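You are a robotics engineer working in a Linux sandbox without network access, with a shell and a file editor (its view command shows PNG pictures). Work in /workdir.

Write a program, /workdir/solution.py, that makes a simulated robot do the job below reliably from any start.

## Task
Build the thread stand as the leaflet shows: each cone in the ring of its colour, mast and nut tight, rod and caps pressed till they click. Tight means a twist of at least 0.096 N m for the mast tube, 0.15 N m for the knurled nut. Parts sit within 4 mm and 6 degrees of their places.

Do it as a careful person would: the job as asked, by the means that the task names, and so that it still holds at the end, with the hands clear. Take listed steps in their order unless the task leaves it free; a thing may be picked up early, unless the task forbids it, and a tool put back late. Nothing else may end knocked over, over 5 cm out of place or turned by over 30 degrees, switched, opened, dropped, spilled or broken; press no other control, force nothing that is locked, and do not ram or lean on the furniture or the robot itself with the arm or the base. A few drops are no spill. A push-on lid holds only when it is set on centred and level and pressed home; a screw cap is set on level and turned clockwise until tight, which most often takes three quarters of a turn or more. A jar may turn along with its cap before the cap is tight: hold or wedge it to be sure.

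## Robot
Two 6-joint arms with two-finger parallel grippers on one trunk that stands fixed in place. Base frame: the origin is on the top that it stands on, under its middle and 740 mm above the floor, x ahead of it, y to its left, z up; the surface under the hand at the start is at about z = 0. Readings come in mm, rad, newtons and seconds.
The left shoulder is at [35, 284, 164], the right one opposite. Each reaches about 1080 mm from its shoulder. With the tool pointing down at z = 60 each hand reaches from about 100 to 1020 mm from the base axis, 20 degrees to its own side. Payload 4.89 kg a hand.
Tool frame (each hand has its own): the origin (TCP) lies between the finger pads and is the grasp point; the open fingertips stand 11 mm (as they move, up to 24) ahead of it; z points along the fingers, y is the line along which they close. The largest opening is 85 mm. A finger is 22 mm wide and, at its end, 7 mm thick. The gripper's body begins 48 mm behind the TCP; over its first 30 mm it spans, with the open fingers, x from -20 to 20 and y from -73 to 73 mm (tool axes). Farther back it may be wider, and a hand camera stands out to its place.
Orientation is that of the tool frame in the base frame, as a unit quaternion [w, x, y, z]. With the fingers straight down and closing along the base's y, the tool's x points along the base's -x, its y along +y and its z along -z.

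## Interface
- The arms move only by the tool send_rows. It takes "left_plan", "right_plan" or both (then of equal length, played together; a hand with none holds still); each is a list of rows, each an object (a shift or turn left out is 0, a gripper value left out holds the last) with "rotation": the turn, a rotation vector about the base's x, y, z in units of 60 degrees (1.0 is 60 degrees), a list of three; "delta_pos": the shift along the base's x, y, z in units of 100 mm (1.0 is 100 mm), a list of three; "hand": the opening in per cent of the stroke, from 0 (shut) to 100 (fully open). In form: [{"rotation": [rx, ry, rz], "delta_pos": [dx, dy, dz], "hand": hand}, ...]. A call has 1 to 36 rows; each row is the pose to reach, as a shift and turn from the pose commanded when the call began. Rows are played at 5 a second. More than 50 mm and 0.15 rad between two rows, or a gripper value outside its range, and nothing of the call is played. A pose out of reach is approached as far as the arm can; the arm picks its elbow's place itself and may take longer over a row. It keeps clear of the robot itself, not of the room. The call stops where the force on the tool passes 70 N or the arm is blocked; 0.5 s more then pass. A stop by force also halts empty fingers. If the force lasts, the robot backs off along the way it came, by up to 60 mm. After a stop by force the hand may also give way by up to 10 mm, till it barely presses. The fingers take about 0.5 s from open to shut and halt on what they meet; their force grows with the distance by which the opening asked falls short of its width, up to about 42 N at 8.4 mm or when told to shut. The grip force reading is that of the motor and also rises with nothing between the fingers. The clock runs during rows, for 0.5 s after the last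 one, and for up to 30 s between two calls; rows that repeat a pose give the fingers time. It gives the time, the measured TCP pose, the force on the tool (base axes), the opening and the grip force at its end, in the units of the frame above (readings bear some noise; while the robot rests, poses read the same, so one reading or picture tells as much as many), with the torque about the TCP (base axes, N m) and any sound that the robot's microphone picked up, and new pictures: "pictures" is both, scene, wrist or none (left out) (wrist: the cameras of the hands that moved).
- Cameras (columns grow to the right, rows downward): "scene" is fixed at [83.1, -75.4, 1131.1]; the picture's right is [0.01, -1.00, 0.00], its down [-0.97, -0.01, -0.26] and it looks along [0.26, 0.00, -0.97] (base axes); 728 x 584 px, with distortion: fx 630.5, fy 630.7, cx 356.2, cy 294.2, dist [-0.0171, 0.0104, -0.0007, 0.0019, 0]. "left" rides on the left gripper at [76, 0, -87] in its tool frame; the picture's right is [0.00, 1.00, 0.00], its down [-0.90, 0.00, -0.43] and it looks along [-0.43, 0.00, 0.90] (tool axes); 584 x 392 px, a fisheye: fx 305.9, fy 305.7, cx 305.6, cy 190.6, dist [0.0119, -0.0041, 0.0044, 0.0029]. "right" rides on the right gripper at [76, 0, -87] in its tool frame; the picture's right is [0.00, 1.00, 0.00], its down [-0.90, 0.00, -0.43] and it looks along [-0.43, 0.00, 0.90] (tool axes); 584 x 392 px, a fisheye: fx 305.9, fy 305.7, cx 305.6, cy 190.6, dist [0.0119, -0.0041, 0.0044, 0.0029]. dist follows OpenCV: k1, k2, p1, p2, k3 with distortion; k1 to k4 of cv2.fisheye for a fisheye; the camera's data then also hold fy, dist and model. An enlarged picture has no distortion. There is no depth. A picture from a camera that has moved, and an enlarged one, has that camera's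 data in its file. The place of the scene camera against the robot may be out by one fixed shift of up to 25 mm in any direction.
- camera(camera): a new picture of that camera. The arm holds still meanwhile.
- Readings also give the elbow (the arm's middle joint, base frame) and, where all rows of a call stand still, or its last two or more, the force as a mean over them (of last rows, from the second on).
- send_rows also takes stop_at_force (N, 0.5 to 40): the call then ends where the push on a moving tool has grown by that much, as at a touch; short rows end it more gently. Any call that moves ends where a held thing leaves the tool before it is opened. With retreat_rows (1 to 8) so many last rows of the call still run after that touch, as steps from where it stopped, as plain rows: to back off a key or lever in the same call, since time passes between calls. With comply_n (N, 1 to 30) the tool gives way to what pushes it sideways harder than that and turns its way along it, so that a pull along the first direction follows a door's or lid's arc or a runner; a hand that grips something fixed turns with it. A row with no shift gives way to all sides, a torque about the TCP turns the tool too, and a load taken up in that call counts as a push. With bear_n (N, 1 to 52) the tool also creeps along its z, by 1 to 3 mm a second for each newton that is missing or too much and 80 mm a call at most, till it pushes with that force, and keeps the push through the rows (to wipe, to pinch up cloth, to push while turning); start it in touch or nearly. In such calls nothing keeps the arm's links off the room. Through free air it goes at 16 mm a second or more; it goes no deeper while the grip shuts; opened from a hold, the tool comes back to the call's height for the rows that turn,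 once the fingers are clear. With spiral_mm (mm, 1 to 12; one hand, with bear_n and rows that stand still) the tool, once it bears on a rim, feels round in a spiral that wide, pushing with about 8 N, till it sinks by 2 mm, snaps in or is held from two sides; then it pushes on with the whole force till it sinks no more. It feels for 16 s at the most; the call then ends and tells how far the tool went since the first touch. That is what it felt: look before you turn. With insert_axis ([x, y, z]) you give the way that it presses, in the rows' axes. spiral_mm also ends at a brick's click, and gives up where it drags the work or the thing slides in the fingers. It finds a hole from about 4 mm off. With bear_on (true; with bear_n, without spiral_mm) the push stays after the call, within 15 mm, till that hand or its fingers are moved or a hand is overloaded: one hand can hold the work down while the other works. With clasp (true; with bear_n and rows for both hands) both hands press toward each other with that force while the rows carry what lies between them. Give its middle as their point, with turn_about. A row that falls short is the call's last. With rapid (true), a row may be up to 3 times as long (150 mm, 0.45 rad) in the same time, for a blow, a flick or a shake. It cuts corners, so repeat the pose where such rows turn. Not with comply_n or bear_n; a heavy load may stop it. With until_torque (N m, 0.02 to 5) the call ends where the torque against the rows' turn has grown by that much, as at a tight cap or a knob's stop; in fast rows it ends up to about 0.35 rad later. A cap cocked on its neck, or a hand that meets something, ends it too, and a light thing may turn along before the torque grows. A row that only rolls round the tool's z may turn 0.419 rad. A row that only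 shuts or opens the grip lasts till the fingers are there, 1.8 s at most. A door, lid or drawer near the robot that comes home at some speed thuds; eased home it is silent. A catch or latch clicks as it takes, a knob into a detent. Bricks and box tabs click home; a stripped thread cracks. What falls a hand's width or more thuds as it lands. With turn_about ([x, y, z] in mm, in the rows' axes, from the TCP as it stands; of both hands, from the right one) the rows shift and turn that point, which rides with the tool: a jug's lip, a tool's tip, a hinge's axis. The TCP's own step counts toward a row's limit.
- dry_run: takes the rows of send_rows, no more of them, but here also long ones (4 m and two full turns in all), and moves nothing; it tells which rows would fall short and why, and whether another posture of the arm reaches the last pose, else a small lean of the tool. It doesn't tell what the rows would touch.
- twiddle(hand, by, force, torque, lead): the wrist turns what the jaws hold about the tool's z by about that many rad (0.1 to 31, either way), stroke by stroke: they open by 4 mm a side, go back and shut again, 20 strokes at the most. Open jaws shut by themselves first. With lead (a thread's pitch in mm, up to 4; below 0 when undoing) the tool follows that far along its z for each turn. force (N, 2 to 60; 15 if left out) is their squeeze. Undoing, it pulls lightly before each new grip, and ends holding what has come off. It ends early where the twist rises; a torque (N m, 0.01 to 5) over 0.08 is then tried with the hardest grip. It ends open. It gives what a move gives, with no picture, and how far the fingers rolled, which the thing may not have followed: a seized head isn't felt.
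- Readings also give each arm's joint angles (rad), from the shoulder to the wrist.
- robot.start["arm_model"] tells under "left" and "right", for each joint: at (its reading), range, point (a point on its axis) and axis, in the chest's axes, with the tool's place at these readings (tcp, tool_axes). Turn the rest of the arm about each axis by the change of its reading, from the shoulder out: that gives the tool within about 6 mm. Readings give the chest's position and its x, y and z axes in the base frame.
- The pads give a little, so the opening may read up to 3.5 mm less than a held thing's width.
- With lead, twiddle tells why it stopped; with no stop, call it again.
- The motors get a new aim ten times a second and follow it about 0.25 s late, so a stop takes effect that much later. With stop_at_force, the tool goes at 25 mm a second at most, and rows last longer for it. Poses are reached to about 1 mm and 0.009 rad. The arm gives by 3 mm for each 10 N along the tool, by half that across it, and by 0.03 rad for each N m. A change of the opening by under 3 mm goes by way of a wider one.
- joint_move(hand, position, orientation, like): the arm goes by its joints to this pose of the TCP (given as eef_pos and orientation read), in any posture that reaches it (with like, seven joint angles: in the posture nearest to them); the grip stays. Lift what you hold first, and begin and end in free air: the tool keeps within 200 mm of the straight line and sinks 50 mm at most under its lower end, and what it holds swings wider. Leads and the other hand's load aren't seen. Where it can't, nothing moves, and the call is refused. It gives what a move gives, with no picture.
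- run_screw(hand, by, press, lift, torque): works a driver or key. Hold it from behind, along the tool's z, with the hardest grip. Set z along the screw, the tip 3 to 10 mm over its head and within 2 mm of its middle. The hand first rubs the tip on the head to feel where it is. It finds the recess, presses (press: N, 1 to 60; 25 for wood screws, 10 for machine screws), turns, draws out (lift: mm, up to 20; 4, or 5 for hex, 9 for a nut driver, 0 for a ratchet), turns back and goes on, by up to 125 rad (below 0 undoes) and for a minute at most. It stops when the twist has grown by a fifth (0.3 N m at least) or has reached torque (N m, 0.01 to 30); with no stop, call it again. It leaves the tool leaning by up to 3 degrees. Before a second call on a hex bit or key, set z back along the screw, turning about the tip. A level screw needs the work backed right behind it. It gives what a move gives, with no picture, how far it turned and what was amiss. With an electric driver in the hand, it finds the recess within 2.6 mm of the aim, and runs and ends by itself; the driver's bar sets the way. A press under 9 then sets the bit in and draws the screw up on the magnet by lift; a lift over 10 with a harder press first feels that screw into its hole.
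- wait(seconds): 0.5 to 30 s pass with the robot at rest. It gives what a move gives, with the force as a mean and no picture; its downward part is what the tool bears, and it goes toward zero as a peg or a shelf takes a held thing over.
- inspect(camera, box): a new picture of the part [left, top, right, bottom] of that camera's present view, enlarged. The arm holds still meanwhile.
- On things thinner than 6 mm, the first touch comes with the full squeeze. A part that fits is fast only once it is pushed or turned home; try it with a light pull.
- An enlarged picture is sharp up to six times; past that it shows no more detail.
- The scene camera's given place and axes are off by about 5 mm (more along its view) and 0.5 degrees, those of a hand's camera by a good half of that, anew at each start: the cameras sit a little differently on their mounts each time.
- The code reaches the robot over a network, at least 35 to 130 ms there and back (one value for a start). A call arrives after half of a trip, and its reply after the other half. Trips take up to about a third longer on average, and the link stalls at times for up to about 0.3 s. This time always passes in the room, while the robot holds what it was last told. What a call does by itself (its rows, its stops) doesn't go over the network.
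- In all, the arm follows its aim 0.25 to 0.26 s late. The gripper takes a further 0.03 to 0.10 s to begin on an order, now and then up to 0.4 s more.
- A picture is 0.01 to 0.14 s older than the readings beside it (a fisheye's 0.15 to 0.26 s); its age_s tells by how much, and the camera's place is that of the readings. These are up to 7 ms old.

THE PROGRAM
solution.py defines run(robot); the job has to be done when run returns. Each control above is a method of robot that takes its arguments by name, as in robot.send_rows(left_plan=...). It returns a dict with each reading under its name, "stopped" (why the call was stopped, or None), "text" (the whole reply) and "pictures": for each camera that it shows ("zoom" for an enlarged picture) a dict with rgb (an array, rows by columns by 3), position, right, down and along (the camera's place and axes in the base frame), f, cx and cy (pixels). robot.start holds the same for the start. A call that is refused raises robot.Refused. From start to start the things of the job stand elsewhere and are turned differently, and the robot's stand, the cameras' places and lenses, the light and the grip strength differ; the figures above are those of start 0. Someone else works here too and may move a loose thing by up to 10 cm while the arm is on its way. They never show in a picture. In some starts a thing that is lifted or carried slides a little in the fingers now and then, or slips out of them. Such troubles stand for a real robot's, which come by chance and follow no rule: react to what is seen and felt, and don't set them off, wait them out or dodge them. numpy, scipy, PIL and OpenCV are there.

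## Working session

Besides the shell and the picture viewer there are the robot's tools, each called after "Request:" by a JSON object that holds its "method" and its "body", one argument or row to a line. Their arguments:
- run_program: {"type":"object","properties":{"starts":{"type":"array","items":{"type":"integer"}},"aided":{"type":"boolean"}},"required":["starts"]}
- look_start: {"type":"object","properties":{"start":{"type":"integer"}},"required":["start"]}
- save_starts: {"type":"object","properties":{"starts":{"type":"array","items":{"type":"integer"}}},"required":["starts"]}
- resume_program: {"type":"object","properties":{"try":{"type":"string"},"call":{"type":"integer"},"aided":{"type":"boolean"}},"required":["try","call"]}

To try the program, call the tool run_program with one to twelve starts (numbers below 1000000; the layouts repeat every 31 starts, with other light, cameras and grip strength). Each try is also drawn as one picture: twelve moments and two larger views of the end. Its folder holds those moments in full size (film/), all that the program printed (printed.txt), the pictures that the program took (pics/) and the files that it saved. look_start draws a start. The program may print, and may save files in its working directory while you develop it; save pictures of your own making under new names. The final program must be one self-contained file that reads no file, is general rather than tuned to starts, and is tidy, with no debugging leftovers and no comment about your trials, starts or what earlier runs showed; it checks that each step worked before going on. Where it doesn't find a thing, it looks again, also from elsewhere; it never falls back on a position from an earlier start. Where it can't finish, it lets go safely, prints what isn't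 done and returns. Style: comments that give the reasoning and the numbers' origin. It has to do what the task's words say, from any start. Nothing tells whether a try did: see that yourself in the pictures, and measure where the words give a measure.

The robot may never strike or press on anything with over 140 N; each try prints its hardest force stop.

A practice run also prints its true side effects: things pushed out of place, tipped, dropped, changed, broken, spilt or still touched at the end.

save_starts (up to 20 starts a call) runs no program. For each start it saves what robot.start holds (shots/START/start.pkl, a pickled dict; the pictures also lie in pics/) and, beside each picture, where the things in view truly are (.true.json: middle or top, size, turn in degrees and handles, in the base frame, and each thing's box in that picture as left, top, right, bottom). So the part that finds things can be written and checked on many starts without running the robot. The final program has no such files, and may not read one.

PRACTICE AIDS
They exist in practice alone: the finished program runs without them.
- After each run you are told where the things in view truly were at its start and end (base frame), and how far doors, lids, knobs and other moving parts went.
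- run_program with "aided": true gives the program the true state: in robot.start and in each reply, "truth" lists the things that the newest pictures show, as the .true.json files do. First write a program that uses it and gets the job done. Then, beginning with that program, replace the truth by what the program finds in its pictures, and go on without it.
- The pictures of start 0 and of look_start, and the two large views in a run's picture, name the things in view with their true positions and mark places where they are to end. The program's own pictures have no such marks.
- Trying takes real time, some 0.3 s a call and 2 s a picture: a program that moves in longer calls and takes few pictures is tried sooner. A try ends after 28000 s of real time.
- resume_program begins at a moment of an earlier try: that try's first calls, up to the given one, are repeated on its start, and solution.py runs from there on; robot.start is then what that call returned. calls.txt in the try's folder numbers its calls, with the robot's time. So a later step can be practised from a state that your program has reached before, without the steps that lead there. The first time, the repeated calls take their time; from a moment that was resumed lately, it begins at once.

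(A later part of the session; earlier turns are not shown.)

```bash
cd /workdir/dev; wc -l p/*; cat p/p0_head.py p/p1_arm.py; cat ed.py; cat build.sh
```

```text
   104 p/p0_head.py
   209 p/p1_arm.py
   199 p/p2a_shapes.py
    52 p/p2b_bench.py
    79 p/p3a_view.py
   134 p/p3b_fit.py
   184 p/p4_find.py
   200 p/p5_hand.py
   188 p/p6_cell.py
   198 p/p7a_scout.py
   244 p/p7b_handler.py
   294 p/p8_builder.py
   120 p/p9_dev.py
  2205 total
"""Build the thread stand in the leaflet's order.

Mast, four pads, four holders, four cones, four caps, rod, guide, nut.

The hand cameras are calibrated on the rings of the base and then survey the
table. Each part is found again from close by, gripped, measured in the fingers
and fed onto its pin with a light touch; depth, clicks, twist and a last picture
tell whether it sits. Lengths are in mm and angles in rad, in the base frame
unless a comment says otherwise.
"""
import contextlib
import itertools
import re
from collections import namedtuple

import cv2
import numpy as np
from scipy import ndimage
from scipy.spatial import ConvexHull
from scipy.spatial.transform import Rotation


class Trouble(Exception):
    """A step did not work; the caller may try again in another way."""


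# --------------------------------------------------------------------- geometry

UP = np.array([0.0, 0.0, 1.0])
FINGERS_DOWN = np.diag([-1.0, 1.0, -1.0])


def norm(v):
    return np.sqrt(np.einsum('...i,...i', v, v))


def unit(v):
    v = np.asarray(v, float)
    return v / np.maximum(norm(v), 1e-12)[..., None]


def rotation(vector):
    return Rotation.from_rotvec(vector).as_matrix()


def turn_of(matrix):
    return Rotation.from_matrix(matrix).as_rotvec()


def about(axis, angle):
    """Rotation(s) about x, y or z (axis 0, 1 or 2)."""
    return rotation(np.multiply.outer(angle, np.eye(3)[axis]))


def angle_between(a, b):
    return np.arctan2(norm(np.cross(a, b)), np.einsum('...i,...i', a, b))


def swing(a, b):
    """The shortest rotation that takes direction a to direction b."""
    axis = np.cross(a, b)
    if norm(axis) < 1e-9:
        axis = np.cross(a, np.eye(3)[np.argmin(np.abs(a))])
    return rotation(unit(axis) * angle_between(a, b))


def wrap(angle, period=2 * np.pi):
    return (angle + period / 2) % period - period / 2


def frame(position=(0, 0, 0), axes=np.eye(3)):
    """4 x 4 pose(s) from position(s) and axes."""
    position, axes = np.asarray(position, float), np.asarray(axes)
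    pose = np.zeros(np.broadcast_shapes(position.shape[:-1], axes.shape[:-2]) + (4, 4))
    pose[..., :3, :3], pose[..., :3, 3], pose[..., 3, 3] = axes, position, 1
    return pose


def shifted(pose, shift):
    return frame(pose[..., :3, 3] + shift, pose[..., :3, :3])


def turned_about(pose, point, axes):
    return frame(point, axes) @ shifted(pose, -point)


def carry(pose, points):
    """Points given in a pose's own frame, in the frame that the pose is given in."""
    return points @ np.swapaxes(pose[..., :3, :3], -1, -2) + pose[..., None, :3, 3]


def blend(a, b, fractions):
    """Poses on the straight way from a to b."""
    fractions = np.asarray(fractions, float)[:, None]
    turn = turn_of(b[:3, :3] @ a[:3, :3].T)
    return frame(a[:3, 3] + fractions * (b[:3, 3] - a[:3, 3]), rotation(fractions * turn) @ a[:3, :3])


def circle(count):
    """Unit vectors evenly round the z axis."""
    angles = np.arange(count) * 2 * np.pi / count
    return np.stack([np.cos(angles), np.sin(angles), 0 * angles], -1)


# ------------------------------------------------------------ arms and clearance

# Link lengths as robot.start["arm_model"] gives them. The right arm is the
# left one mirrored in y; "side" is +1 for the left and -1 for the right.
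SHOULDER = np.array([60.0, 420.0, 164.0])
UPPER_ARM, FOREARM, WRIST_ASIDE, WRIST_OUT, WRIST_TO_TCP = 425.0, 392.0, 134.0, 100.0, 242.0
# The joints' ranges less a margin. The elbow is kept bent and the fifth joint
# within 70 degrees of its middle, away from the singular postures.
JOINT_LOW = np.array([-2.85, -1.5, 0.35, -0.4, 0.35, -2.95])
JOINT_HIGH = np.array([2.85, 1.8, 2.75, 3.5, 2.8, 2.95])
PALM = 48.0  # the gripper's body begins this far behind the TCP
WIDEST = 85.0
# The robot itself keeps its links up to 18 mm apart. Where that leaves no grasp, it is asked for less.
CAUTIONS = 18.0, 4.0


def joints_for(side, poses):
    """Joint angles (elbow up) for tool poses, and which poses are within reach."""
    mirror = np.array([1.0, side, 1.0])
    axes = poses[:, :3, :3] * np.outer(mirror, mirror)
    wrist = poses[:, :3, 3] * mirror - WRIST_TO_TCP * axes[:, :, 2] - SHOULDER
    out = np.sqrt(np.maximum(norm(wrist[:, :2]) ** 2 - WRIST_ASIDE ** 2, 0))
    heading = wrap(np.arctan2(wrist[:, 1], wrist[:, 0]) + np.arctan2(WRIST_ASIDE, out))
    rest = about(2, -heading) @ axes @ FINGERS_DOWN
    pitch = np.arctan2(rest[:, 0, 2], rest[:, 2, 2])
    reach, height = out - WRIST_OUT * np.cos(pitch), wrist[:, 2] + WRIST_OUT * np.sin(pitch)
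    bend = (reach ** 2 + height ** 2 - UPPER_ARM ** 2 - FOREARM ** 2) / (2 * UPPER_ARM * FOREARM)
    elbow = np.arccos(np.clip(bend, -1, 1))
    lift = np.arctan2(reach, height) - np.arctan2(FOREARM * np.sin(elbow),
                                                  UPPER_ARM + FOREARM * np.cos(elbow))
    joints = np.stack([-heading, lift, elbow, lift + elbow - pitch,
                       np.arccos(np.clip(rest[:, 1, 2], -1, 1)),
                       np.arctan2(rest[:, 1, 0], rest[:, 1, 1])], -1)
    return joints, (out > 80) & ((joints > JOINT_LOW) & (joints < JOINT_HIGH)).all(1)


def arm_links(side, joints):
    """Tool poses for joint angles, and the links as {name: (end, end, radius)}."""
    heading, lift, elbow, wrist1, wrist2, wrist3 = joints.T
    mirror = np.array([1.0, side, 1.0])
    plane, pitch = about(2, -heading), about(1, lift + elbow - wrist1)
    axes = pitch @ about(0, wrist2 - np.pi / 2) @ about(2, wrist3) @ FINGERS_DOWN
    knee = UPPER_ARM * about(1, lift)[:, :, 2]
    cuff = knee + FOREARM * about(1, lift + elbow)[:, :, 2]
    wrist, along = cuff + WRIST_OUT * pitch[:, :, 0], axes[:, :, 2]

    def at(point, aside):
        return (np.einsum('nij,nj->ni', plane, point - [0, aside, 0]) + SHOULDER) * mirror

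    # Housings and their radii were measured in pictures of the arms.
    links = {'shoulder': (at(0 * knee, 0), at(0 * knee, 155), 61),
             'upper arm': (at(0 * knee, 138), at(knee, 138), 52),
             'elbow': (at(knee, 150), at(knee, 20), 60),
             'forearm': (at(knee, 7), at(cuff, 7), 40),
             'wrist 1': (at(cuff, -13), at(cuff, WRIST_ASIDE), 41),
             'wrist 2': (at(cuff - 20 * pitch[:, :, 0], WRIST_ASIDE), at(wrist, WRIST_ASIDE), 41),
             'wrist 3': (at(wrist - 20 * along, WRIST_ASIDE), at(wrist + 100 * along, WRIST_ASIDE), 41)}
    poses = frame(at(wrist + WRIST_TO_TCP * along, WRIST_ASIDE), plane @ axes * np.outer(mirror, mirror))
    return poses, links


def link_balls(links, names=None):
    """Centres (poses x balls x 3) and radii of balls that fill the named links."""
    centres, radii = [], []
    for name in names or links:
        a, b, radius = links[name]
        steps = np.linspace(0, 1, int(norm(b[0] - a[0]) / radius * 1.3) + 2)
        centres.append(a[:, None] + steps[:, None] * (b - a)[:, None])
        radii += [radius] * len(steps)
    return np.concatenate(centres, 1), np.array(radii, float)


def fingertip(opening):
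    """How far the tips stand ahead of the TCP: 11 mm open, 24 shut, on a 57 mm link."""
    return np.sqrt(57.15 ** 2 - (opening / 2 - 5.3) ** 2) - 32.4


def hand_balls(opening, load=None):
    """Rows of x, y, z, radius (tool frame): balls that fill the gripper, its camera and its load."""
    half, tip = opening / 2, fingertip(opening)
    finger = [(x, half + 3.5, tip - back, 3.5)
              for x in (-7.5, -2.5, 2.5, 7.5) for back in (3.5, 9, 14.5, 20, 27, 34)]
    finger += [(x, half + y, tip, 0) for x in (-11, 11) for y in (0, 7)]
    finger += [(x, half + y, tip - back, radius) for x in (-4, 4)
               for y, back, radius in ((7, 22, 7), (8, 31, 8), (10, 41, 10))]
    knuckle, hinge = np.array([half + 23, tip - 53]), np.array([52 + half / 6, -64 - half / 1.9])
    inner, root = np.array([half + 8, tip - 46]), np.array([13, -70])
    for part in np.linspace(0, 1, 4):
        finger += [(x, *(knuckle + part * (hinge - knuckle)), 11) for x in (-9, 9)]
        finger += [(x, *(inner + part * (root - inner)), 9) for x in (-12, 12)]
    finger = np.array(finger, float)
    body = [(x, y, -PALM - 12, 12) for x in (-9, 0, 9) for y in (-12, 0, 12)]
    body += [(0, -22, -88, 27), (0, 22, -88, 27), (0, 0, -102, 39), (0, 0, -122, 39)]
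    camera = [(81, 0, -98, 23), (62, 0, -110, 11), (47, 0, -118, 11)]
    return np.concatenate([finger, finger * [1, -1, 1, 1], body, camera] + [load] * (load is not None))


class Solid:
    """An obstacle: a box or cylinder, or a capsule if rounded."""

    def __init__(self, pose, half, cylinder=False, rounding=0.0):
        self.pose, self.half = pose, np.array(half, float)
        self.cylinder, self.rounding = cylinder, rounding

    @classmethod
    def box(cls, low, high):
        low, high = np.array(low, float), np.array(high, float)
        return cls(frame((low + high) / 2), (high - low) / 2)

    @classmethod
    def rod(cls, a, b, radius, rounded=False):
        a, b = np.array(a, float), np.array(b, float)
        rounding = radius if rounded else 0.0
        return cls(frame((a + b) / 2, swing(UP, unit(b - a))), (radius - rounding, norm(b - a) / 2),
                   True, rounding)

    def distance(self, points):
        local = np.abs((points - self.pose[:3, 3]) @ self.pose[:3, :3])
        if self.cylinder:
            local = np.stack([norm(local[..., :2]), local[..., 2]], -1)
        over = local - self.half
        return norm(np.maximum(over, 0)) + np.minimum(over.max(-1), 0) - self.rounding

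    def cuts(self, points, eye):
        """Which of the lines from the points to the eye pass through the solid."""
        starts, ways = (points - self.pose[:3, 3]) @ self.pose[:3, :3], (eye - points) @ self.pose[:3, :3] + 1e-9
        half = self.half + self.rounding
        if self.cylinder:
            speed = norm(ways[:, :2])
            nearest = -(starts * ways)[:, :2].sum(1) / speed ** 2
            chord = np.sqrt(np.maximum(half[0] ** 2 - norm((starts + nearest[:, None] * ways)[:, :2]) ** 2, 0))
            middles, widths = np.c_[nearest, -starts[:, 2] / ways[:, 2]], np.c_[chord / speed, half[1] / abs(ways[:, 2])]
        else:
            middles, widths = -starts / ways, half / abs(ways)
        return np.maximum((middles - widths).max(1), 0) < np.minimum((middles + widths).min(1), 1)


def gap(centres, radii, solids, enough=40.0):
    """For each set of balls, the least distance to the solids (at most `enough`)."""
    least = np.full(len(centres), enough)
    middles = centres.mean(1)
    spans = (norm(centres - middles[:, None]) + radii).max(1)
    for solid in solids:
        near = np.flatnonzero(solid.distance(middles) - spans < least)
        if len(near):
            least[near] = np.minimum(least[near], (solid.distance(centres[near]) - radii).min(1))
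    return least


def link_gap(centres, radii, link):
    a, b, radius = link
    way, offset = (b - a)[:, None], centres - a[:, None]
    part = np.clip((offset * way).sum(-1) / (way * way).sum(-1), 0, 1)
    return (norm(offset - part[..., None] * way) - radii).min(1) - radius


def lowest(poses, opening, load=None):
    """Height of the lowest point of the hand and its load (balls in the tool frame)."""
    balls = hand_balls(opening, load)
    return (poses[:, 2, :3] @ balls[:, :3].T - balls[:, 3]).min(1) + poses[:, 2, 3]


def pedestal(side):
    x, y = SHOULDER[0], side * SHOULDER[1]
    return [Solid.rod((x, y, 0), (x, y, 182), 62, rounded=True)]


def clearance(side, poses, opening, solids, load=None, floor=-np.inf, caution=CAUTIONS[0]):
    """Free space round arm, hand and load (balls in the tool frame); -inf out of reach.

    The links are modelled more roughly than the hand, so 10 mm are held back for them,
    and `caution` between two of them. `floor` is a level that counts as solid for hand and load.
    """
    joints, reachable = joints_for(side, poses)
    result = np.full(len(poses), -np.inf)
    if not reachable.any():
        return result
    links = arm_links(side, joints[reachable])[1]
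    balls = hand_balls(opening, load)
    hand = carry(poses[reachable], balls[:, :3]), balls[:, 3]
    wrist = link_balls(links, ('wrist 1', 'wrist 2', 'wrist 3'))
    gaps = [gap(*hand, solids), gap(*link_balls(links, list(links)[1:]), solids, 50.0) - 10,
            3 * gap(*link_balls(links, ['shoulder']), solids),  # it only swings, and cuts no corners
            (hand[0][..., 2] - hand[1]).min(1) - floor,
            gap(*hand, pedestal(side), 50.0) - 6, gap(*wrist, pedestal(side), 50.0) - 10]
    gaps += [link_gap(*hand, links[name]) - caution for name in ('shoulder', 'upper arm', 'forearm')]
    gaps += [link_gap(*wrist, links[name]) - caution for name in ('shoulder', 'upper arm')]
    result[reachable] = np.min(gaps, 0)
    return result


def arm_balls(side, pose, opening):
    """Rows of x, y, z, radius for a whole arm, to tell what it hides from a camera."""
    centres, radii = link_balls(arm_links(side, joints_for(side, pose[None])[0])[1])
    hand = hand_balls(opening)
    column = [(SHOULDER[0], side * SHOULDER[1], z, radius) for z, radius in ((10, 74), (60, 64), (110, 62))]
    return np.concatenate([np.c_[centres[0], radii], np.c_[carry(pose, hand[:, :3]), hand[:, 3]], column])


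def behind(balls, eye, points):
    """Which points are hidden from the eye by one of the balls."""
    offsets = balls[:, :3] - eye
    ahead = norm(offsets) > balls[:, 3] + 5  # leaves out the camera's own housing
    offsets, radii = offsets[ahead], balls[ahead, 3]
    depths = unit(points - eye) @ offsets.T
    crossed = norm(offsets) ** 2 - depths ** 2 < (radii + 0.8) ** 2
    return (crossed & (depths > 0) & (depths < norm(points - eye)[..., None])).any(-1)


# sub(file_prefix, old, new): exact, unique replacement in dev/p
import glob
def sub(pre,old,new,count=1):
    p=glob.glob(f'/workdir/dev/p/{pre}*.py')[0]; s=open(p).read()
    assert s.count(old)==count or (count==0 and old in s),(pre,s.count(old),old[:70])
    open(p,'w').write(s.replace(old,new))
def cut(pre,start,end,new):
    p=glob.glob(f'/workdir/dev/p/{pre}*.py')[0]; s=open(p).read(); assert s.count(start)==1,(pre,start)
    i=s.index(start); j=s.index(end,i+1) if end else len(s)
    open(p,'w').write(s[:i]+new+s[j:])
#!/bin/bash
# usage: dev/build.sh [final]
cd /workdir
if [ "$1" = final ]; then cat dev/p/p[0-8]*.py > solution.py; else cat dev/p/p[0-9]*.py > solution.py; fi
cat dev/p/p[0-8]*.py > /tmp/lint_me.py; python3 dev/lint.py /tmp/lint_me.py | grep -v 'self in top'
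```

```bash
cd /workdir/dev; cat p/p2a_shapes.py p/p2b_bench.py
```

```text
# ------------------------------------------------------------------- the things
# All sizes were measured in calibrated close-ups, to about 0.3 mm for the parts
# and 5 mm for the furniture. A part's own frame has z along its axis, from its foot.

Edges = namedtuple('Edges', 'points normals lengths outer paint')


def turned(profile):
    """Corners of a convex piece turned from a profile of (radius, height)."""
    ring = circle(4 * int(4 + max(profile)[0] / 4))
    return np.concatenate([radius * ring + UP * height for radius, height in profile])


def all_round(corners, count):
    return [corners @ about(2, 2 * np.pi * k / count).T for k in range(count)]


class Shape:
    """What a thing looks like: convex pieces, and circles drawn on them, sampled along their edges.

    `painted` lists the pieces that have the thing's telling colour. `circles` holds
    (centre, radius, +1 facing up or -1 down, +1 if that colour is inside or -1 outside).
    """

    girth_doubt = 1e-4

    def __init__(self, pieces, circles, painted):
        self.planes, self.painted, rows = [], list(painted), []
        for index, corners in enumerate(pieces):
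            hull = ConvexHull(corners)
            self.planes.append(np.unique(hull.equations.round(7), axis=0))
            for (face, corner), other in np.ndenumerate(hull.neighbors):
                normals = hull.equations[[face, other], :3]
                if face < other and normals[0] @ normals[1] < 0.9999:
                    a, b = corners[np.delete(hull.simplices[face], corner)]
                    count = int(norm(b - a) / 4) + 1
                    rows += [(*(a + (k + 0.5) / count * (b - a)), *((b - a) / count), *normals.ravel(), index, 0)
                             for k in range(count)]
        for centre, radius, facing, paint in circles:
            ring = circle(int(16 + radius))
            rows += [(*(centre + radius * out), *np.cross(UP, out) * 2 * np.pi * radius / len(ring),
                      *UP * facing, *UP * facing, -1, paint) for out in ring]
        self.points, self.steps, self.face, self.other_face, rest = np.split(np.array(rows), (3, 6, 9, 12), 1)
        self.piece, self.paint = rest.astype(int).T
        self.sharp = ((self.face * self.other_face).sum(1) < 0.75) | (self.piece < 0)
        self.middle = (self.points.min(0) + self.points.max(0)) / 2 * UP
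        self.span = norm(self.points - self.middle).max()

    def edges(self, view, pose):
        """The edges that the view should show of the thing at a pose.

        `normals` stand square to the edge and to the line of sight, `lengths` are foreshortened, `outer`
        marks the silhouette. `paint` is +1 where the colour ends along the normal, -1 where it begins.
        """
        sight = (view.eye - pose[:3, 3]) @ pose[:3, :3] - self.points
        front, other_front = (self.face * sight).sum(1) > 0, (self.other_face * sight).sum(1) > 0
        use = (front != other_front) | (front & self.sharp)
        rim, points, sight, piece = (front != other_front)[use], self.points[use], unit(sight[use]), self.piece[use]
        shown, outer, on_paint = np.ones_like(rim), rim.copy(), np.zeros_like(rim)
        for index, planes in enumerate(self.planes):
            slopes = sight @ planes[:, :3].T
            cuts = -(points @ planes[:, :3].T + planes[:, 3] + 0.02) / np.where(slopes == 0, 1e-9, slopes)
            enter, leave = np.where(slopes < 0, cuts, -np.inf).max(1), np.where(slopes < 0, np.inf, cuts).min(1)
            crossed = (enter < leave) & (piece != index)
            shown &= ~(crossed & (leave > 0.1))
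            outer &= ~crossed
            on_paint |= crossed & (index in self.painted)
        normals = np.cross(self.steps[use], sight)
        normals *= np.where(rim & ((normals * (self.face + self.other_face)[use]).sum(1) < 0), -1, 1)[:, None]
        paint = rim * (np.isin(piece, self.painted).astype(int) - on_paint) + self.paint[use]
        edges = Edges(carry(pose, points), unit(normals) @ pose[:3, :3].T, norm(normals), outer, paint)
        return pick_edges(edges, shown)


def pick_edges(edges, which):
    return Edges(*(column[which] for column in edges))


class Kind(Shape):
    """A sort of part: turned sections (the first `coloured` of them in its colour), a bore, ribs or wire arms.

    `fallen` lists the tilts, other than upright, at which it comes to rest.
    """

    def __init__(self, name, colour, sections, bore, fallen, coloured=9, ribs=(), arms=()):
        self.name, self.colour, self.bore, self.fallen = name, colour, bore, fallen
        self.height = max(height for section in sections for _, height in section)
        self.sections = list(sections)
        self.wires = [(a + UP * 8, b + UP * 8) for a, b in arms]
        self.period = np.pi / 4 if ribs else np.pi / 2 if arms else None
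        pieces = [turned(section) for section in sections]
        circles = [(UP * self.height, bore, 1, 0), (UP * 0, bore, -1, 0)] if bore else []
        if ribs:
            pieces += all_round(np.array([(r, y, z) for r, z in ribs for y in (-1.1, 1.1)]
                                         + [(7, y, z) for _, z in (ribs[0], ribs[-1]) for y in (-1.1, 1.1)]), 8)
            self.sections.append(ribs)
        painted = range(len(pieces))[:coloured + 8 * bool(ribs)]
        for root, eye in self.wires:
            wire = turned([(1.2, 0), (1.2, norm(eye - root) - 5)]) @ swing(UP, unit(eye - root)).T + root
            pieces += [wire, turned([(5.6, -0.4), (5.6, 0.4)]) + eye]
            circles += [(eye + UP * 0.4 * facing, 3.2, facing, 0) for facing in (1, -1)]
        super().__init__(pieces, circles, painted)
        self.radius = max(radius for section in self.sections for radius, _ in section)
        self.sprawl = norm(self.points[:, :2]).max()
        self.girth_doubt = 0.3 / self.sprawl
        self.sparse = self.points[np.unique(np.rint(self.points / 10), axis=0, return_index=True)[1]]
        self.spot = UP * np.mean([height for section in sections[:coloured or 9] for _, height in section])

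    def resting(self, place, tilt=0.0, heading=0.0):
        """Its pose with its middle over a place on a level surface."""
        axes = about(2, heading) @ about(1, tilt)
        return frame(place - axes @ self.middle * [1, 1, 0] - UP * (self.points @ axes[2]).min(), axes)


SPINDLES = 48.0 * np.array([[1, 1, 0], [-1, 1, 0], [-1, -1, 0], [1, -1, 0]])
BASE_TOP, RING_TOP, STUD_TOP, SPINDLE_TOP = 16.0, 16.4, 30.0, 142.0
RING_RADII = 31.0, 37.8
COLOURS = 'red', 'teal', 'yellow', 'purple'

MAST = Kind('mast', None, [[(9.5, 122), (9.5, 148), (9.15, 150)], [(6, 0), (6, 122)]], 4.1, [1.55], coloured=0)
PAD = Kind('pad', 'white', [[(27, 0), (28, 1), (28, 11), (27, 12)]], 3.8, [1.57])
HOLDER = Kind('holder', 'black', [[(21, 0), (21, 3)], [(8, 3), (8, 38)]], 3.8, [1.75, 3.14],
              ribs=[(21, 3), (21, 11), (16.8, 34), (13, 38)])
CONES = {colour: Kind(colour + ' cone', colour, [[(25, 4), (28, 7), (21.5, 88), (17, 92)], [(28, 0), (28, 4)],
                                                  [(11.7, 92), (11.7, 100)]], 6.0, [1.65], coloured=1)
         for colour in COLOURS}
CAP = Kind('cap', 'white', [[(18, 0), (18, 3)], [(9, 3), (9, 17.2), (7.5, 18.7)]], 0.0, [2.13, 3.14])
ROD = Kind('rod', None, [[(4, 0), (4, 93)], [(7, 93), (7, 96)], [(3, 96), (3, 121), (2, 122)]], 0.0, [1.54],
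           coloured=0)
GUIDE = Kind('guide', None, [[(12, 0), (13, 1), (13, 15), (12, 16)]], 3.6, [], coloured=0,
             arms=[(12.5 * unit(eye), eye) for eye in SPINDLES])
NUT = Kind('nut', 'yellow', [[(13.1, 0), (13.9, 0.8), (13.9, 13.2), (13.1, 14)]], 3.3, [1.57])
BASE = Shape([turned([(3, BASE_TOP), (3, SPINDLE_TOP - 1.5), (1.6, SPINDLE_TOP)]) + place for place in SPINDLES],
             [(place + UP * RING_TOP, radius, 1, paint)
              for place in SPINDLES for radius, paint in zip(RING_RADII, (-1, 1))], [])
SPINDLE_TIP = Shape([turned([(3, -14), (3, -1.5), (1.6, 0)])], [], [])
RINGS = SPINDLES[:, None] + np.mean(RING_RADII) * circle(24) + UP * (RING_TOP + 1)

ORDER = [MAST] + 4 * [PAD] + 4 * [HOLDER] + list(CONES.values()) + 4 * [CAP] + [ROD, GUIDE, NUT]

# Heights over the table: the top of the pin (or tube) that takes a part, the
# part's foot where it first meets resistance, and its foot when it is home.
Seat = namedtuple('Seat', 'pin touch home')
SEATS = {MAST: Seat(STUD_TOP, 21.0, BASE_TOP), PAD: Seat(SPINDLE_TOP, BASE_TOP, BASE_TOP),
         **{kind: Seat(SPINDLE_TOP, 28.0, 28.0) for kind in (HOLDER, *CONES.values())},
         CAP: Seat(SPINDLE_TOP, 130.0, 128.4), ROD: Seat(166.0, 142.0, 141.0),
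         GUIDE: Seat(263.0, 237.0, 237.0), NUT: Seat(263.0, 259.0, 253.0)}


class Part:
    """A part at a pose; its merit tells how well the pictures bore that out."""

    def __init__(self, kind, pose, merit=1.0):
        self.kind, self.pose, self.merit = kind, pose, merit
        self.middle, self.points = carry(pose, kind.middle)[0], carry(pose, kind.sparse)
        rods = [(UP * section[0][1], UP * section[-1][1], max(section)[0]) for section in kind.sections]
        for root, eye in kind.wires:
            rods += [(root, eye, 1.5), (eye - UP, eye + UP, 6)]
        self.solids = [Solid.rod(*carry(pose, np.array([a, b])), radius) for a, b, radius in rods]

    def distance(self, points):
        return min(solid.distance(points).min() for solid in self.solids)


class Stand:
    """The base and what is on its pins. A place is the number of a spindle, or CENTRE."""

    CENTRE, HALF = 4, 92.0

    def __init__(self, pose):
        self.pose = pose
        self.colours = None  # of the rings, spindle by spindle
        self.on_pins = []  # (kind, place)

    def at(self, place, height):
        return self.pose @ frame(np.vstack([SPINDLES, 0 * UP])[place] + UP * height)

    def part(self, kind, place):
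        return Part(kind, self.at(place, SEATS[kind].home))

    def free_places(self, kind):
        if kind in CONES.values():
            places = [self.colours.index(kind.colour)]
        else:
            places = range(4) if SEATS[kind].pin == SPINDLE_TOP else [self.CENTRE]
        return [place for place in places if (kind, place) not in self.on_pins]

    def top(self):
        return max([SPINDLE_TOP] + [SEATS[kind].home + kind.height for kind, _ in self.on_pins])

    def plate(self):
        return Solid(self.at(self.CENTRE, BASE_TOP / 2), (self.HALF, self.HALF, BASE_TOP / 2))

    def uprights(self):
        solids = [Solid.rod(self.at(place, BASE_TOP)[:3, 3], self.at(place, top)[:3, 3], radius)
                  for place, (top, radius) in enumerate(4 * [(SPINDLE_TOP, 2.9)] + [(STUD_TOP, 4)])]
        return solids + [solid for entry in self.on_pins for solid in self.part(*entry).solids]


TRAY_TOP = 8.0


class Bench:
    """The table with its trays, blocks, leaflet and walls, placed by the point between the trays."""

    TRAY_HALF, TRAY_ASIDE = 144.0, 290.0
    BLOCKS = {'mast': (100.0, -395.0), 'rod': (100.0, -325.0)}
    BLOCK_RADIUS, BLOCK_TOP = 20.0, 38.0

    def __init__(self, middle):
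        self.middle = np.array([*middle, 0.0])
        self.stand = None

    def _box(self, low, high):
        return Solid.box(self.middle + low, self.middle + high)

    def block(self, name):
        return self.middle + [*self.BLOCKS[name], TRAY_TOP]

    def surfaces(self):
        trays = [self._box((-self.TRAY_HALF, y - self.TRAY_HALF, -50), (self.TRAY_HALF, y + self.TRAY_HALF, TRAY_TOP))
                 for y in (self.TRAY_ASIDE, -self.TRAY_ASIDE)]
        table = self._box((-2000, -2000, -500), (2000, 2000, 0))
        return trays + [table] + ([self.stand.plate()] if self.stand else [])

    def furniture(self):
        blocks = [Solid.rod(self.block(name), self.block(name) + UP * (self.BLOCK_TOP - TRAY_TOP),
                            self.BLOCK_RADIUS + 1) for name in self.BLOCKS]
        leaflet = Solid(frame(self.middle + [252, 0, 125], about(1, 0.53)), (14, 216, 156))
        walls = [self._box((378, -2000, 0), (900, 2000, 2000)), self._box((-2000, -1200, 0), (900, -725, 2000)),
                 self._box((0, 690, 0), (900, 1500, 450)), self._box((230, -216, 0), (372, 216, 110))]
        # The camera pole is part of the robot's own mount, between the arms.
        pole = [Solid.rod((-25, 0, 0), (-25, 0, 80), 58), Solid.box((-140, -35, 70), (62, 35, 116)),
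                Solid.rod((-35, 0, 110), (-420, 0, 1150), 30)]
        return blocks + [leaflet] + walls + pole

    def level(self, points):
        """Height of the surface under the points."""
        return np.max([(solid.distance(points * [1, 1, 0] + 4 * UP) < 0) * (solid.pose[2, 3] + solid.half[2])
                       for solid in self.surfaces()], 0)

    def even(self, place, radius):
        return np.ptp(self.level(place + radius * circle(16))) == 0

    def holds(self, points, margin=0.0):
        """Whether points are over the open table: not beyond its edges, not under the leaflet."""
        x, y = np.moveaxis(points[..., :2] - self.middle[:2], -1, 0)
        on_table = (x > -420 + margin) & (x < 372 - margin) & (y > -720 + margin) & (y < 670 - margin)
        return on_table & ((x < 168 - margin) | (np.abs(y) > 211 + margin))
```

```bash
cd /workdir/dev; cat p/p5_hand.py p/p6_cell.py
```

```text
# ------------------------------------------------------------------ moving a hand

ROW_SHIFT, ROW_TURN = 48.0, 0.145  # just under the limits of one row
# First joint's angle of an arm that waits: usually outward; else its shoulder may cover a part.
BERTHS = -1.0, -2.7, 0.0, 0.9


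class Hand:
    """One arm: its readings, the pose last commanded, its camera and what it holds."""

    def __init__(self, robot, readings, name):
        self.robot, self.readings, self.name = robot, readings, name
        self.side = 1 if name == 'left' else -1
        self.other = None
        self.aim = self.pose
        self.correction = np.zeros(6)
        self.lens = robot.start['pictures'][name]
        self.mount = np.linalg.inv(self.pose) @ View(self.lens, self.correction, None).given
        self.calibrated = False
        self.held = None  # the kind of part in the fingers
        self.hold = None  # its pose in the tool frame
        self.width = 0.0  # the opening at which the fingers closed on it
        self.slipped_at = None
        self.sounds = []
        self.at_rest = True
        self.berth, self.caution = BERTHS[0], CAUTIONS[0]
        self.barred = []  # joint angles that the robot would not go to

    @property
    def pose(self):
        w, x, y, z = self.readings[self.name + '_orientation']
        return frame(self.readings[self.name + '_eef_pos'], Rotation.from_quat([x, y, z, w]).as_matrix())

    @property
    def joints(self):
        return np.delete(self.readings[self.name + '_joint angles'], 2)  # the third reading is a dummy

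    @property
    def opening(self):
        return float(np.clip(self.readings[self.name + '_grip_width'], 0, WIDEST))

    @property
    def force(self):
        return np.array(self.readings[self.name + '_ft_force'], float)

    @property
    def load(self):
        return self.held and np.pad(carry(self.hold, self.held.sparse), ((0, 0), (0, 1)))

    @property
    def foot(self):
        """Where the held part's foot is."""
        return (self.pose @ self.hold)[:3, 3]

    def solids(self, pose):
        """This arm, with its tool at a pose, as an obstacle for the other one."""
        links = arm_links(self.side, joints_for(self.side, pose[None])[0])[1]
        grip, camera = carry(pose, np.array([[0, 0, -45.0], [40, 0, -90]]))
        return ([Solid.rod(a[0], b[0], radius + self.caution, rounded=True) for a, b, radius in links.values()]
                + [Solid.rod(grip, camera, 85, rounded=True)] + pedestal(self.side))

    def _call(self, control, **arguments):
        try:
            reply = getattr(self.robot, control)(**arguments)
        except self.robot.Refused as refusal:
            raise Trouble(f'{control} was refused ({refusal})') from None
        self.readings.update({key: value for key, value in reply.items() if key.startswith(('left_', 'right_'))})
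        self.sounds += re.findall('[a-z]+', str(reply.get('heard') or ''))
        return reply

    def _rows(self, poses):
        turns = turn_of(poses[:, :3, :3] @ self.aim[:3, :3].T)
        for before, turn in zip(turns, turns[1:]):
            if norm(turn - before) > np.pi:  # past half a turn
                turn *= 1 - 2 * np.pi / norm(turn)
        shifts = poses[:, :3, 3] - self.aim[:3, 3]
        return [{'rotation': (turn * 3 / np.pi).tolist(), 'delta_pos': (shift / 100).tolist()}
                for turn, shift in zip(turns, shifts)]

    def _check_grip(self):
        if self.held and self.opening < self.width / 2:
            name, self.held, self.slipped_at = self.held.name, None, self.pose[:3, 3]
            raise Trouble(f'the {name} slipped out of the fingers')

    def may_play(self, poses):
        """Ask the robot, which keeps clear of its own body by a model of its own."""
        rows = self._rows(poses)[::-(len(poses) // 37 + 1)][::-1]
        return 'fall short' not in self._call('dry_run', **{self.name + '_plan': rows[-36:]})['text']

    def play(self, poses, opening=None, **options):
        """Play one row for each pose. Returns why it stopped, or None."""
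        self.at_rest = False
        while len(poses):
            rows = self._rows(poses[:36])
            # A call ends before its rotation vectors come near half a turn or drift apart.
            turns = np.array([[0, 0, 0]] + [row['rotation'] for row in rows]) * np.pi / 3
            unfit = (norm(turns[1:]) > 2.9) | (norm(np.diff(turns, axis=0)) > 0.1499)
            rows = rows[:max(1, np.argmax(unfit))] if unfit.any() else rows
            if opening is not None:
                rows[0]['hand'] = float(np.clip(100 * opening / WIDEST, 0, 100))
            reply = self._call('send_rows', **{self.name + '_plan': rows}, **options)
            stopped = reply['stopped']
            self.aim = self._stopped_at(poses[:len(rows)], stopped) if stopped else poses[len(rows) - 1]
            if 'out of reach' in reply['text'] and not stopped:
                self.barred.append(joints_for(self.side, self.aim[None])[0][0])
                self.aim = self.pose
                raise Trouble(f'the {self.name} arm fell short of a pose')
            self._check_grip()
            if stopped:
                return stopped
            poses = poses[len(rows):]
        return None

    def rest(self):
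        """Wait until the arm has stopped creeping; a picture is older than the pose that comes with it."""
        for _ in range(0 if self.at_rest else 5):
            before = self.pose[:3, 3]
            self._call('wait', seconds=0.5)
            self._check_grip()
            if norm(self.pose[:3, 3] - before) < 0.25:
                break
        if not self.at_rest and norm(self.force) < 3:
            # The arm sticks some 0.5 mm off its command, so one reading
            # only nudges the book-keeping of that command.
            far_off = norm(self.pose[:3, 3] - self.aim[:3, 3]) > 3
            self.aim = blend(self.aim, self.pose, [1.0 if far_off else 0.35])[0]
        self.at_rest = True

    def _stopped_at(self, poses, stopped):
        """After a stop the command lies on the rows' line or at the measured pose, as the reply says."""
        if "row's line" not in stopped:
            return self.pose
        corners = np.concatenate([self.aim[None], poses])
        line = np.concatenate([blend(a, b, np.linspace(0, 1, 25)) for a, b in zip(corners, corners[1:])])
        return line[np.argmin(norm(line[:, :3, 3] - self.pose[:3, 3]))]

    def line(self, goal, step=ROW_SHIFT, **options):
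        """Go straight to a pose in rows of at most `step`."""
        count = max(1, norm(goal[:3, 3] - self.aim[:3, 3]) / step,
                    norm(turn_of(goal[:3, :3] @ self.aim[:3, :3].T)) / ROW_TURN)
        return self.play(blend(self.aim, goal, np.linspace(0, 1, int(np.ceil(count)) + 1)[1:]), **options)

    def shift(self, shift, **options):
        return self.line(shifted(self.aim, shift), **options)

    def set_opening(self, opening):
        return self.play(self.aim[None], opening=opening)

    def twiddle(self, **options):
        reply = self._call('twiddle', hand=self.name, **options)
        self.aim, self.at_rest = self.pose, False
        return reply

    def view_from(self, pose):
        """The camera's geometry with the tool at a pose."""
        view = View(self.lens, self.correction, None)
        view.given = pose @ self.mount
        view.correct(self.correction)
        return view

    def picture(self, points=None):
        """A new picture: whole, or enlarged to just hold the points."""
        self.rest()
        if points is None:
            picture = self._call('camera', camera=self.name)['pictures'][self.name]
        else:
            view = self.view_from(self.pose)
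            pixels = view.project(points)
            low = np.clip(pixels.min(0), 0, view.size - 40)
            high = np.clip(pixels.max(0), low + 40, view.size)
            box = [int(edge) for edge in (*low, *high)]
            picture = self._call('inspect', camera=self.name, box=box)['pictures']['zoom']
        balls = np.concatenate([arm_balls(hand.side, hand.pose, hand.opening) for hand in (self, self.other)])
        return View(picture, self.correction, balls)

    def pose_in(self, view):
        """The tool's pose when the picture was taken; the camera's data have more digits than the readings."""
        return view.given @ np.linalg.inv(self.mount)


def joint_path(side, corners):
    """Closely spaced tool poses through the corner poses, each leg straight in the joints."""
    joints, reachable = joints_for(side, np.array(corners))
    if not reachable[1:].all():
        return None
    legs = [np.linspace(a, b, int(np.abs(b - a).max() / 0.012) + 2)[1:] for a, b in zip(joints, joints[1:])]
    return arm_links(side, np.concatenate([joints[:1]] + legs))[0]


def as_rows(path, step):
    """Thin a closely spaced path out to rows, with shorter ones at its two ends."""
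    shifts = norm(np.diff(path[:, :3, 3], axis=0)) / step
    turns = norm(turn_of(path[1:, :3, :3] @ np.swapaxes(path[:-1, :3, :3], 1, 2))) / (0.9 * ROW_TURN)
    length = np.r_[0, np.cumsum(np.maximum(shifts, turns) + 1e-9)]
    weights = np.r_[0.5, np.ones(max(0, int(np.ceil(length[-1] - 1.3)))), 0.6, 0.2]
    places = np.interp(np.cumsum(weights) / weights.sum() * length[-1], length, np.arange(len(path)))
    starts = np.minimum(places.astype(int), len(path) - 2)
    return np.array([blend(path[i], path[i + 1], [place - i])[0] for i, place in zip(starts, places)])


# ------------------------------------------------------- both arms in their room

OVER_ALL = 108.0  # the top of the tallest loose part, a cone on a tray


def with_margin(points, margin):
    """Points all round the given ones, to frame them in a picture."""
    return (points[:, None] + margin * np.concatenate([circle(8), [UP, -UP]])).reshape(-1, 3)


class Cell:
    """Moves the hands about the room without touching anything, and points their cameras."""

    def __init__(self, robot):
        readings = dict(robot.start)
        self.left, self.right = self.hands = [Hand(robot, readings, name) for name in ('left', 'right')]
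        self.left.other, self.right.other = self.right, self.left
        self.bench = None
        self.parts = []  # the loose ones
        self.setbacks = 0  # failed attempts at the present step
        self.random = np.random.default_rng(0)

    @property
    def stand(self):
        return self.bench and self.bench.stand

    def variety(self, count):
        """Random costs that grow with the setbacks, so that a choice that failed is not just repeated."""
        return self.random.uniform(0, 12 * self.setbacks, count)

    def obstacles(self, without=None):
        return (self.bench.furniture() + (self.stand.uprights() if self.stand else [])
                + [solid for part in self.parts if part is not without for solid in part.solids])

    @staticmethod
    def heel_gaps(hand, headings, solids):
        """The upper arm's lower end swings round the pedestal so low that it can brush a standing cone."""
        heels = SHOULDER + np.einsum('nij,kj->nki', about(2, -headings), [(0, -120, 0), (0, -155, 0)])
        return gap(heels * [1, hand.side, 1], np.full(2, 90.0), solids)

    def swing_range(self, hand):
        """How far the first joint can go either way before the heel nears a loose part."""
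        limits = []
        for way in (-1, 1):
            headings = hand.joints[0] + way * np.arange(0, 4, 0.03)
            gaps = self.heel_gaps(hand, headings, [solid for part in self.parts for solid in part.solids])
            limits.append(headings[np.argmax(np.r_[gaps[:-1] < min(0, gaps[0]), True])])
        return limits

    def room(self, hand, poses, opening, solids, load=None, floor=-np.inf):
        """The free space round arm and hand at each pose; -inf where the arm cannot get."""
        low, high = self.swing_range(hand)
        headings = joints_for(hand.side, poses)[0][:, 0]
        return np.where((low < headings) & (headings < high),
                        clearance(hand.side, poses, opening, solids, load, floor, hand.caution), -np.inf)

    def travel(self, hand, goal, opening=None):
        """Go to a pose in free air: directly if that is clear, else over the top."""
        solids = self.bench.surfaces() + self.obstacles() + hand.other.solids(hand.other.pose)
        widths = {hand.opening, hand.opening if opening is None else opening}
        start, best = hand.aim, None
        ends = np.array([start, goal])

        def margins(poses):
            """Free space, and height over the loose parts: someone may have moved one unseen."""
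            return np.array([np.min([self.room(hand, poses, width, solids, hand.load) for width in widths], 0),
                             lowest(poses, hand.opening, hand.load) - OVER_ALL])

        def raised(pose, height):
            return shifted(pose, UP * max(0.0, height - pose[2, 3]))

        def routes():
            yield [start, goal]
            for height in max(start[2, 3], goal[2, 3]) + np.array([0, 50, 110, 180, 260]):
                yield [start, raised(start, height), raised(goal, height), goal]
            joints = joints_for(hand.side, ends)[0]
            for tipped in (0.12, 0.25):  # a stretched arm cannot rise straight, but can tip back
                yield [start, *arm_links(hand.side, joints - [0, tipped, 0, 0, 0, 0])[0], goal]
            for lift, elbow in ((0.0, 1.6), (-0.3, 1.7), (-0.1, 1.2), (-0.6, 1.7), (0.3, 1.3)):
                joints[:, 1:5] = lift, elbow, lift + elbow, np.pi / 2
                for rise in (0, 80):
                    yield [start, shifted(start, UP * rise), *arm_links(hand.side, joints)[0],
                           shifted(goal, UP * rise), goal]
            for _ in range(0 if best else 40):
                steps = self.random.uniform((-40, -40, 0), (40, 40, 90), (2, 3))
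                via = self.random.uniform((0, -0.3, 1.2, 1.2, 1.3, -1), (1, 0.4, 1.8, 1.9, 1.8, 1), (1, 6))
                yield [start, shifted(start, steps[0]), *arm_links(hand.side, via)[0], shifted(goal, steps[1]), goal]

        at_ends = margins(ends)
        if at_ends[0, 1] < 0:
            raise Trouble(f'no room for the {hand.name} hand at its goal')
        for corners in routes():
            path = joint_path(hand.side, corners)
            if path is None:
                continue
            # Rows cut corners a little: 22 mm are kept free, except close to a narrower end.
            tested = path[1::2]
            wanted = np.full((2, len(tested)), 22.0)
            for end, there in zip(ends, np.maximum(at_ends.T, -OVER_ALL)):
                away = norm(tested[:, :3, 3] - end[:3, 3]) + 30 * norm(turn_of(tested[:, :3, :3] @ end[:3, :3].T))
                wanted = np.minimum(wanted, there[:, None] - 2 + np.outer((0.1, 0.6), np.maximum(away - 15, 0)))
            have = margins(tested)
            lack = (wanted - have).max()
            if have[0].min() < min(6.0, at_ends[0].min() - 1.5, at_ends[0].min() / 2) or (best and lack > best[0]):
                continue
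            rows = as_rows(path, 40.0 if hand.held else ROW_SHIFT)
            if hand.may_play(rows):
                best = lack, rows
                if lack <= 0:
                    break
        if best is None:
            raise Trouble(f'no free way for the {hand.name} hand')
        stopped = hand.play(best[1], opening)
        if stopped:
            raise Trouble(f'the {hand.name} hand was stopped on its way ({stopped})')

    def park_pose(self, hand):
        """Folded up and swung as far towards its berth as walls and parts allow."""
        headings = np.clip(np.arange(0.9, hand.berth - 0.05, -0.1), *np.add(self.swing_range(hand), (0.03, -0.03)))
        forearm = 1.35 if hand.berth < 0 else 0.6  # over the table it rears up, for the other arm to pass below
        poses = arm_links(hand.side, np.array([[heading, lift, forearm - lift, forearm, np.pi / 2, 0.0]
                                               for heading in headings for lift in (-0.25, -0.5)]))[0]
        room = np.minimum(clearance(hand.side, poses, WIDEST, self.bench.furniture()), 25).reshape(-1, 2)
        first = np.argmax(room.max(1))
        last = first + np.argmax(np.r_[room[first + 1:].max(1) < 25, True])
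        return poses[2 * last + np.argmax(room[last])]

    def park(self, hand):
        pose = self.park_pose(hand)
        if norm(hand.aim[:3, 3] - pose[:3, 3]) > 20:
            self.travel(hand, pose)

    def parked(self, hand):
        return hand.solids(self.park_pose(hand))

    def effort(self, hand, poses):
        """About how many rows it takes the hand to get to each pose."""
        roll = np.abs(joints_for(hand.side, poses)[0] - hand.joints) @ [0.3, 0, 0, 0.3, 0.3, 1]
        return norm(np.c_[(poses[:, :3, 3] - hand.aim[:3, 3]) / ROW_SHIFT, roll / ROW_TURN]) + self.variety(len(poses))

    def viewpoints(self, hand, points, distance, slant, bearing):
        """Tool poses from which the camera has a free sight of the points, the best first.

        The line of sight should be `slant` off the vertical, heading for `bearing` if one is given.
        """
        heading, lean, aside, farther = np.array(list(itertools.product(
            np.arange(24) * np.pi / 12, slant + np.array([0, -0.2, 0.2, 0.4, 0.6]), (0, -0.35, 0.35), (1, 1.3)))).T
        axes = about(2, heading) @ about(0, aside)
        sight = np.einsum('nij,nj->ni', axes, about(1, -lean) @ -UP)
        # The target is put 14 degrees above the picture's middle, where no finger
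        # is in the way; that line is 0.2 rad off the tool's axis.
        axes = axes @ about(1, 0.2 - lean) @ FINGERS_DOWN
        eyes = (points.min(0) + points.max(0)) / 2 - sight * (distance * farther)[:, None]
        poses = frame(eyes - axes @ hand.mount[:3, 3], axes)
        cost = self.effort(hand, poses) + 40 * (farther - 1) + 10 * np.abs(aside)
        if bearing is None:
            cost += 80 * np.abs(angle_between(sight, -UP) - slant)
        else:
            cost += 120 * angle_between(sight, about(2, bearing) @ about(1, -slant) @ -UP)
        things = self.obstacles()
        free = self.room(hand, poses, WIDEST, things + hand.other.solids(hand.other.pose), hand.load, OVER_ALL) > 22
        things = [solid for solid in things if solid.distance(points).min() > 0.5]
        points = points[::len(points) // 40 + 1]
        others = arm_balls(hand.other.side, hand.other.pose, hand.other.opening)
        order, best = [i for i in np.argsort(cost) if free[i]], np.inf
        for i in order:
            if cost[i] > best + 10:
                cost[i] += 200
                continue
            hidden = behind(np.concatenate([arm_balls(hand.side, poses[i], WIDEST), others]), eyes[i], points)
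            cost[i] += 200 * (hidden | hidden_by(things, eyes[i], points)).mean()
            best = min(best, cost[i])
        return poses[sorted(order, key=lambda i: cost[i])]

    def look_at(self, hand, points, margin, distance, slant=0.0, bearing=None, also=()):
        """Take the camera to a viewpoint for the points, and picture them and those in `also`, with a margin."""
        for pose in self.viewpoints(hand, points, distance, slant, bearing)[:5]:
            before = hand.aim
            try:
                self.travel(hand, pose, None if hand.held else WIDEST)
            except Trouble:
                if hand.aim is before:  # no way there: try the next
                    continue
                raise
            return hand.picture(with_margin(np.vstack([points, *also]), margin))
        raise Trouble(f'the {hand.name} camera finds no viewpoint')
```

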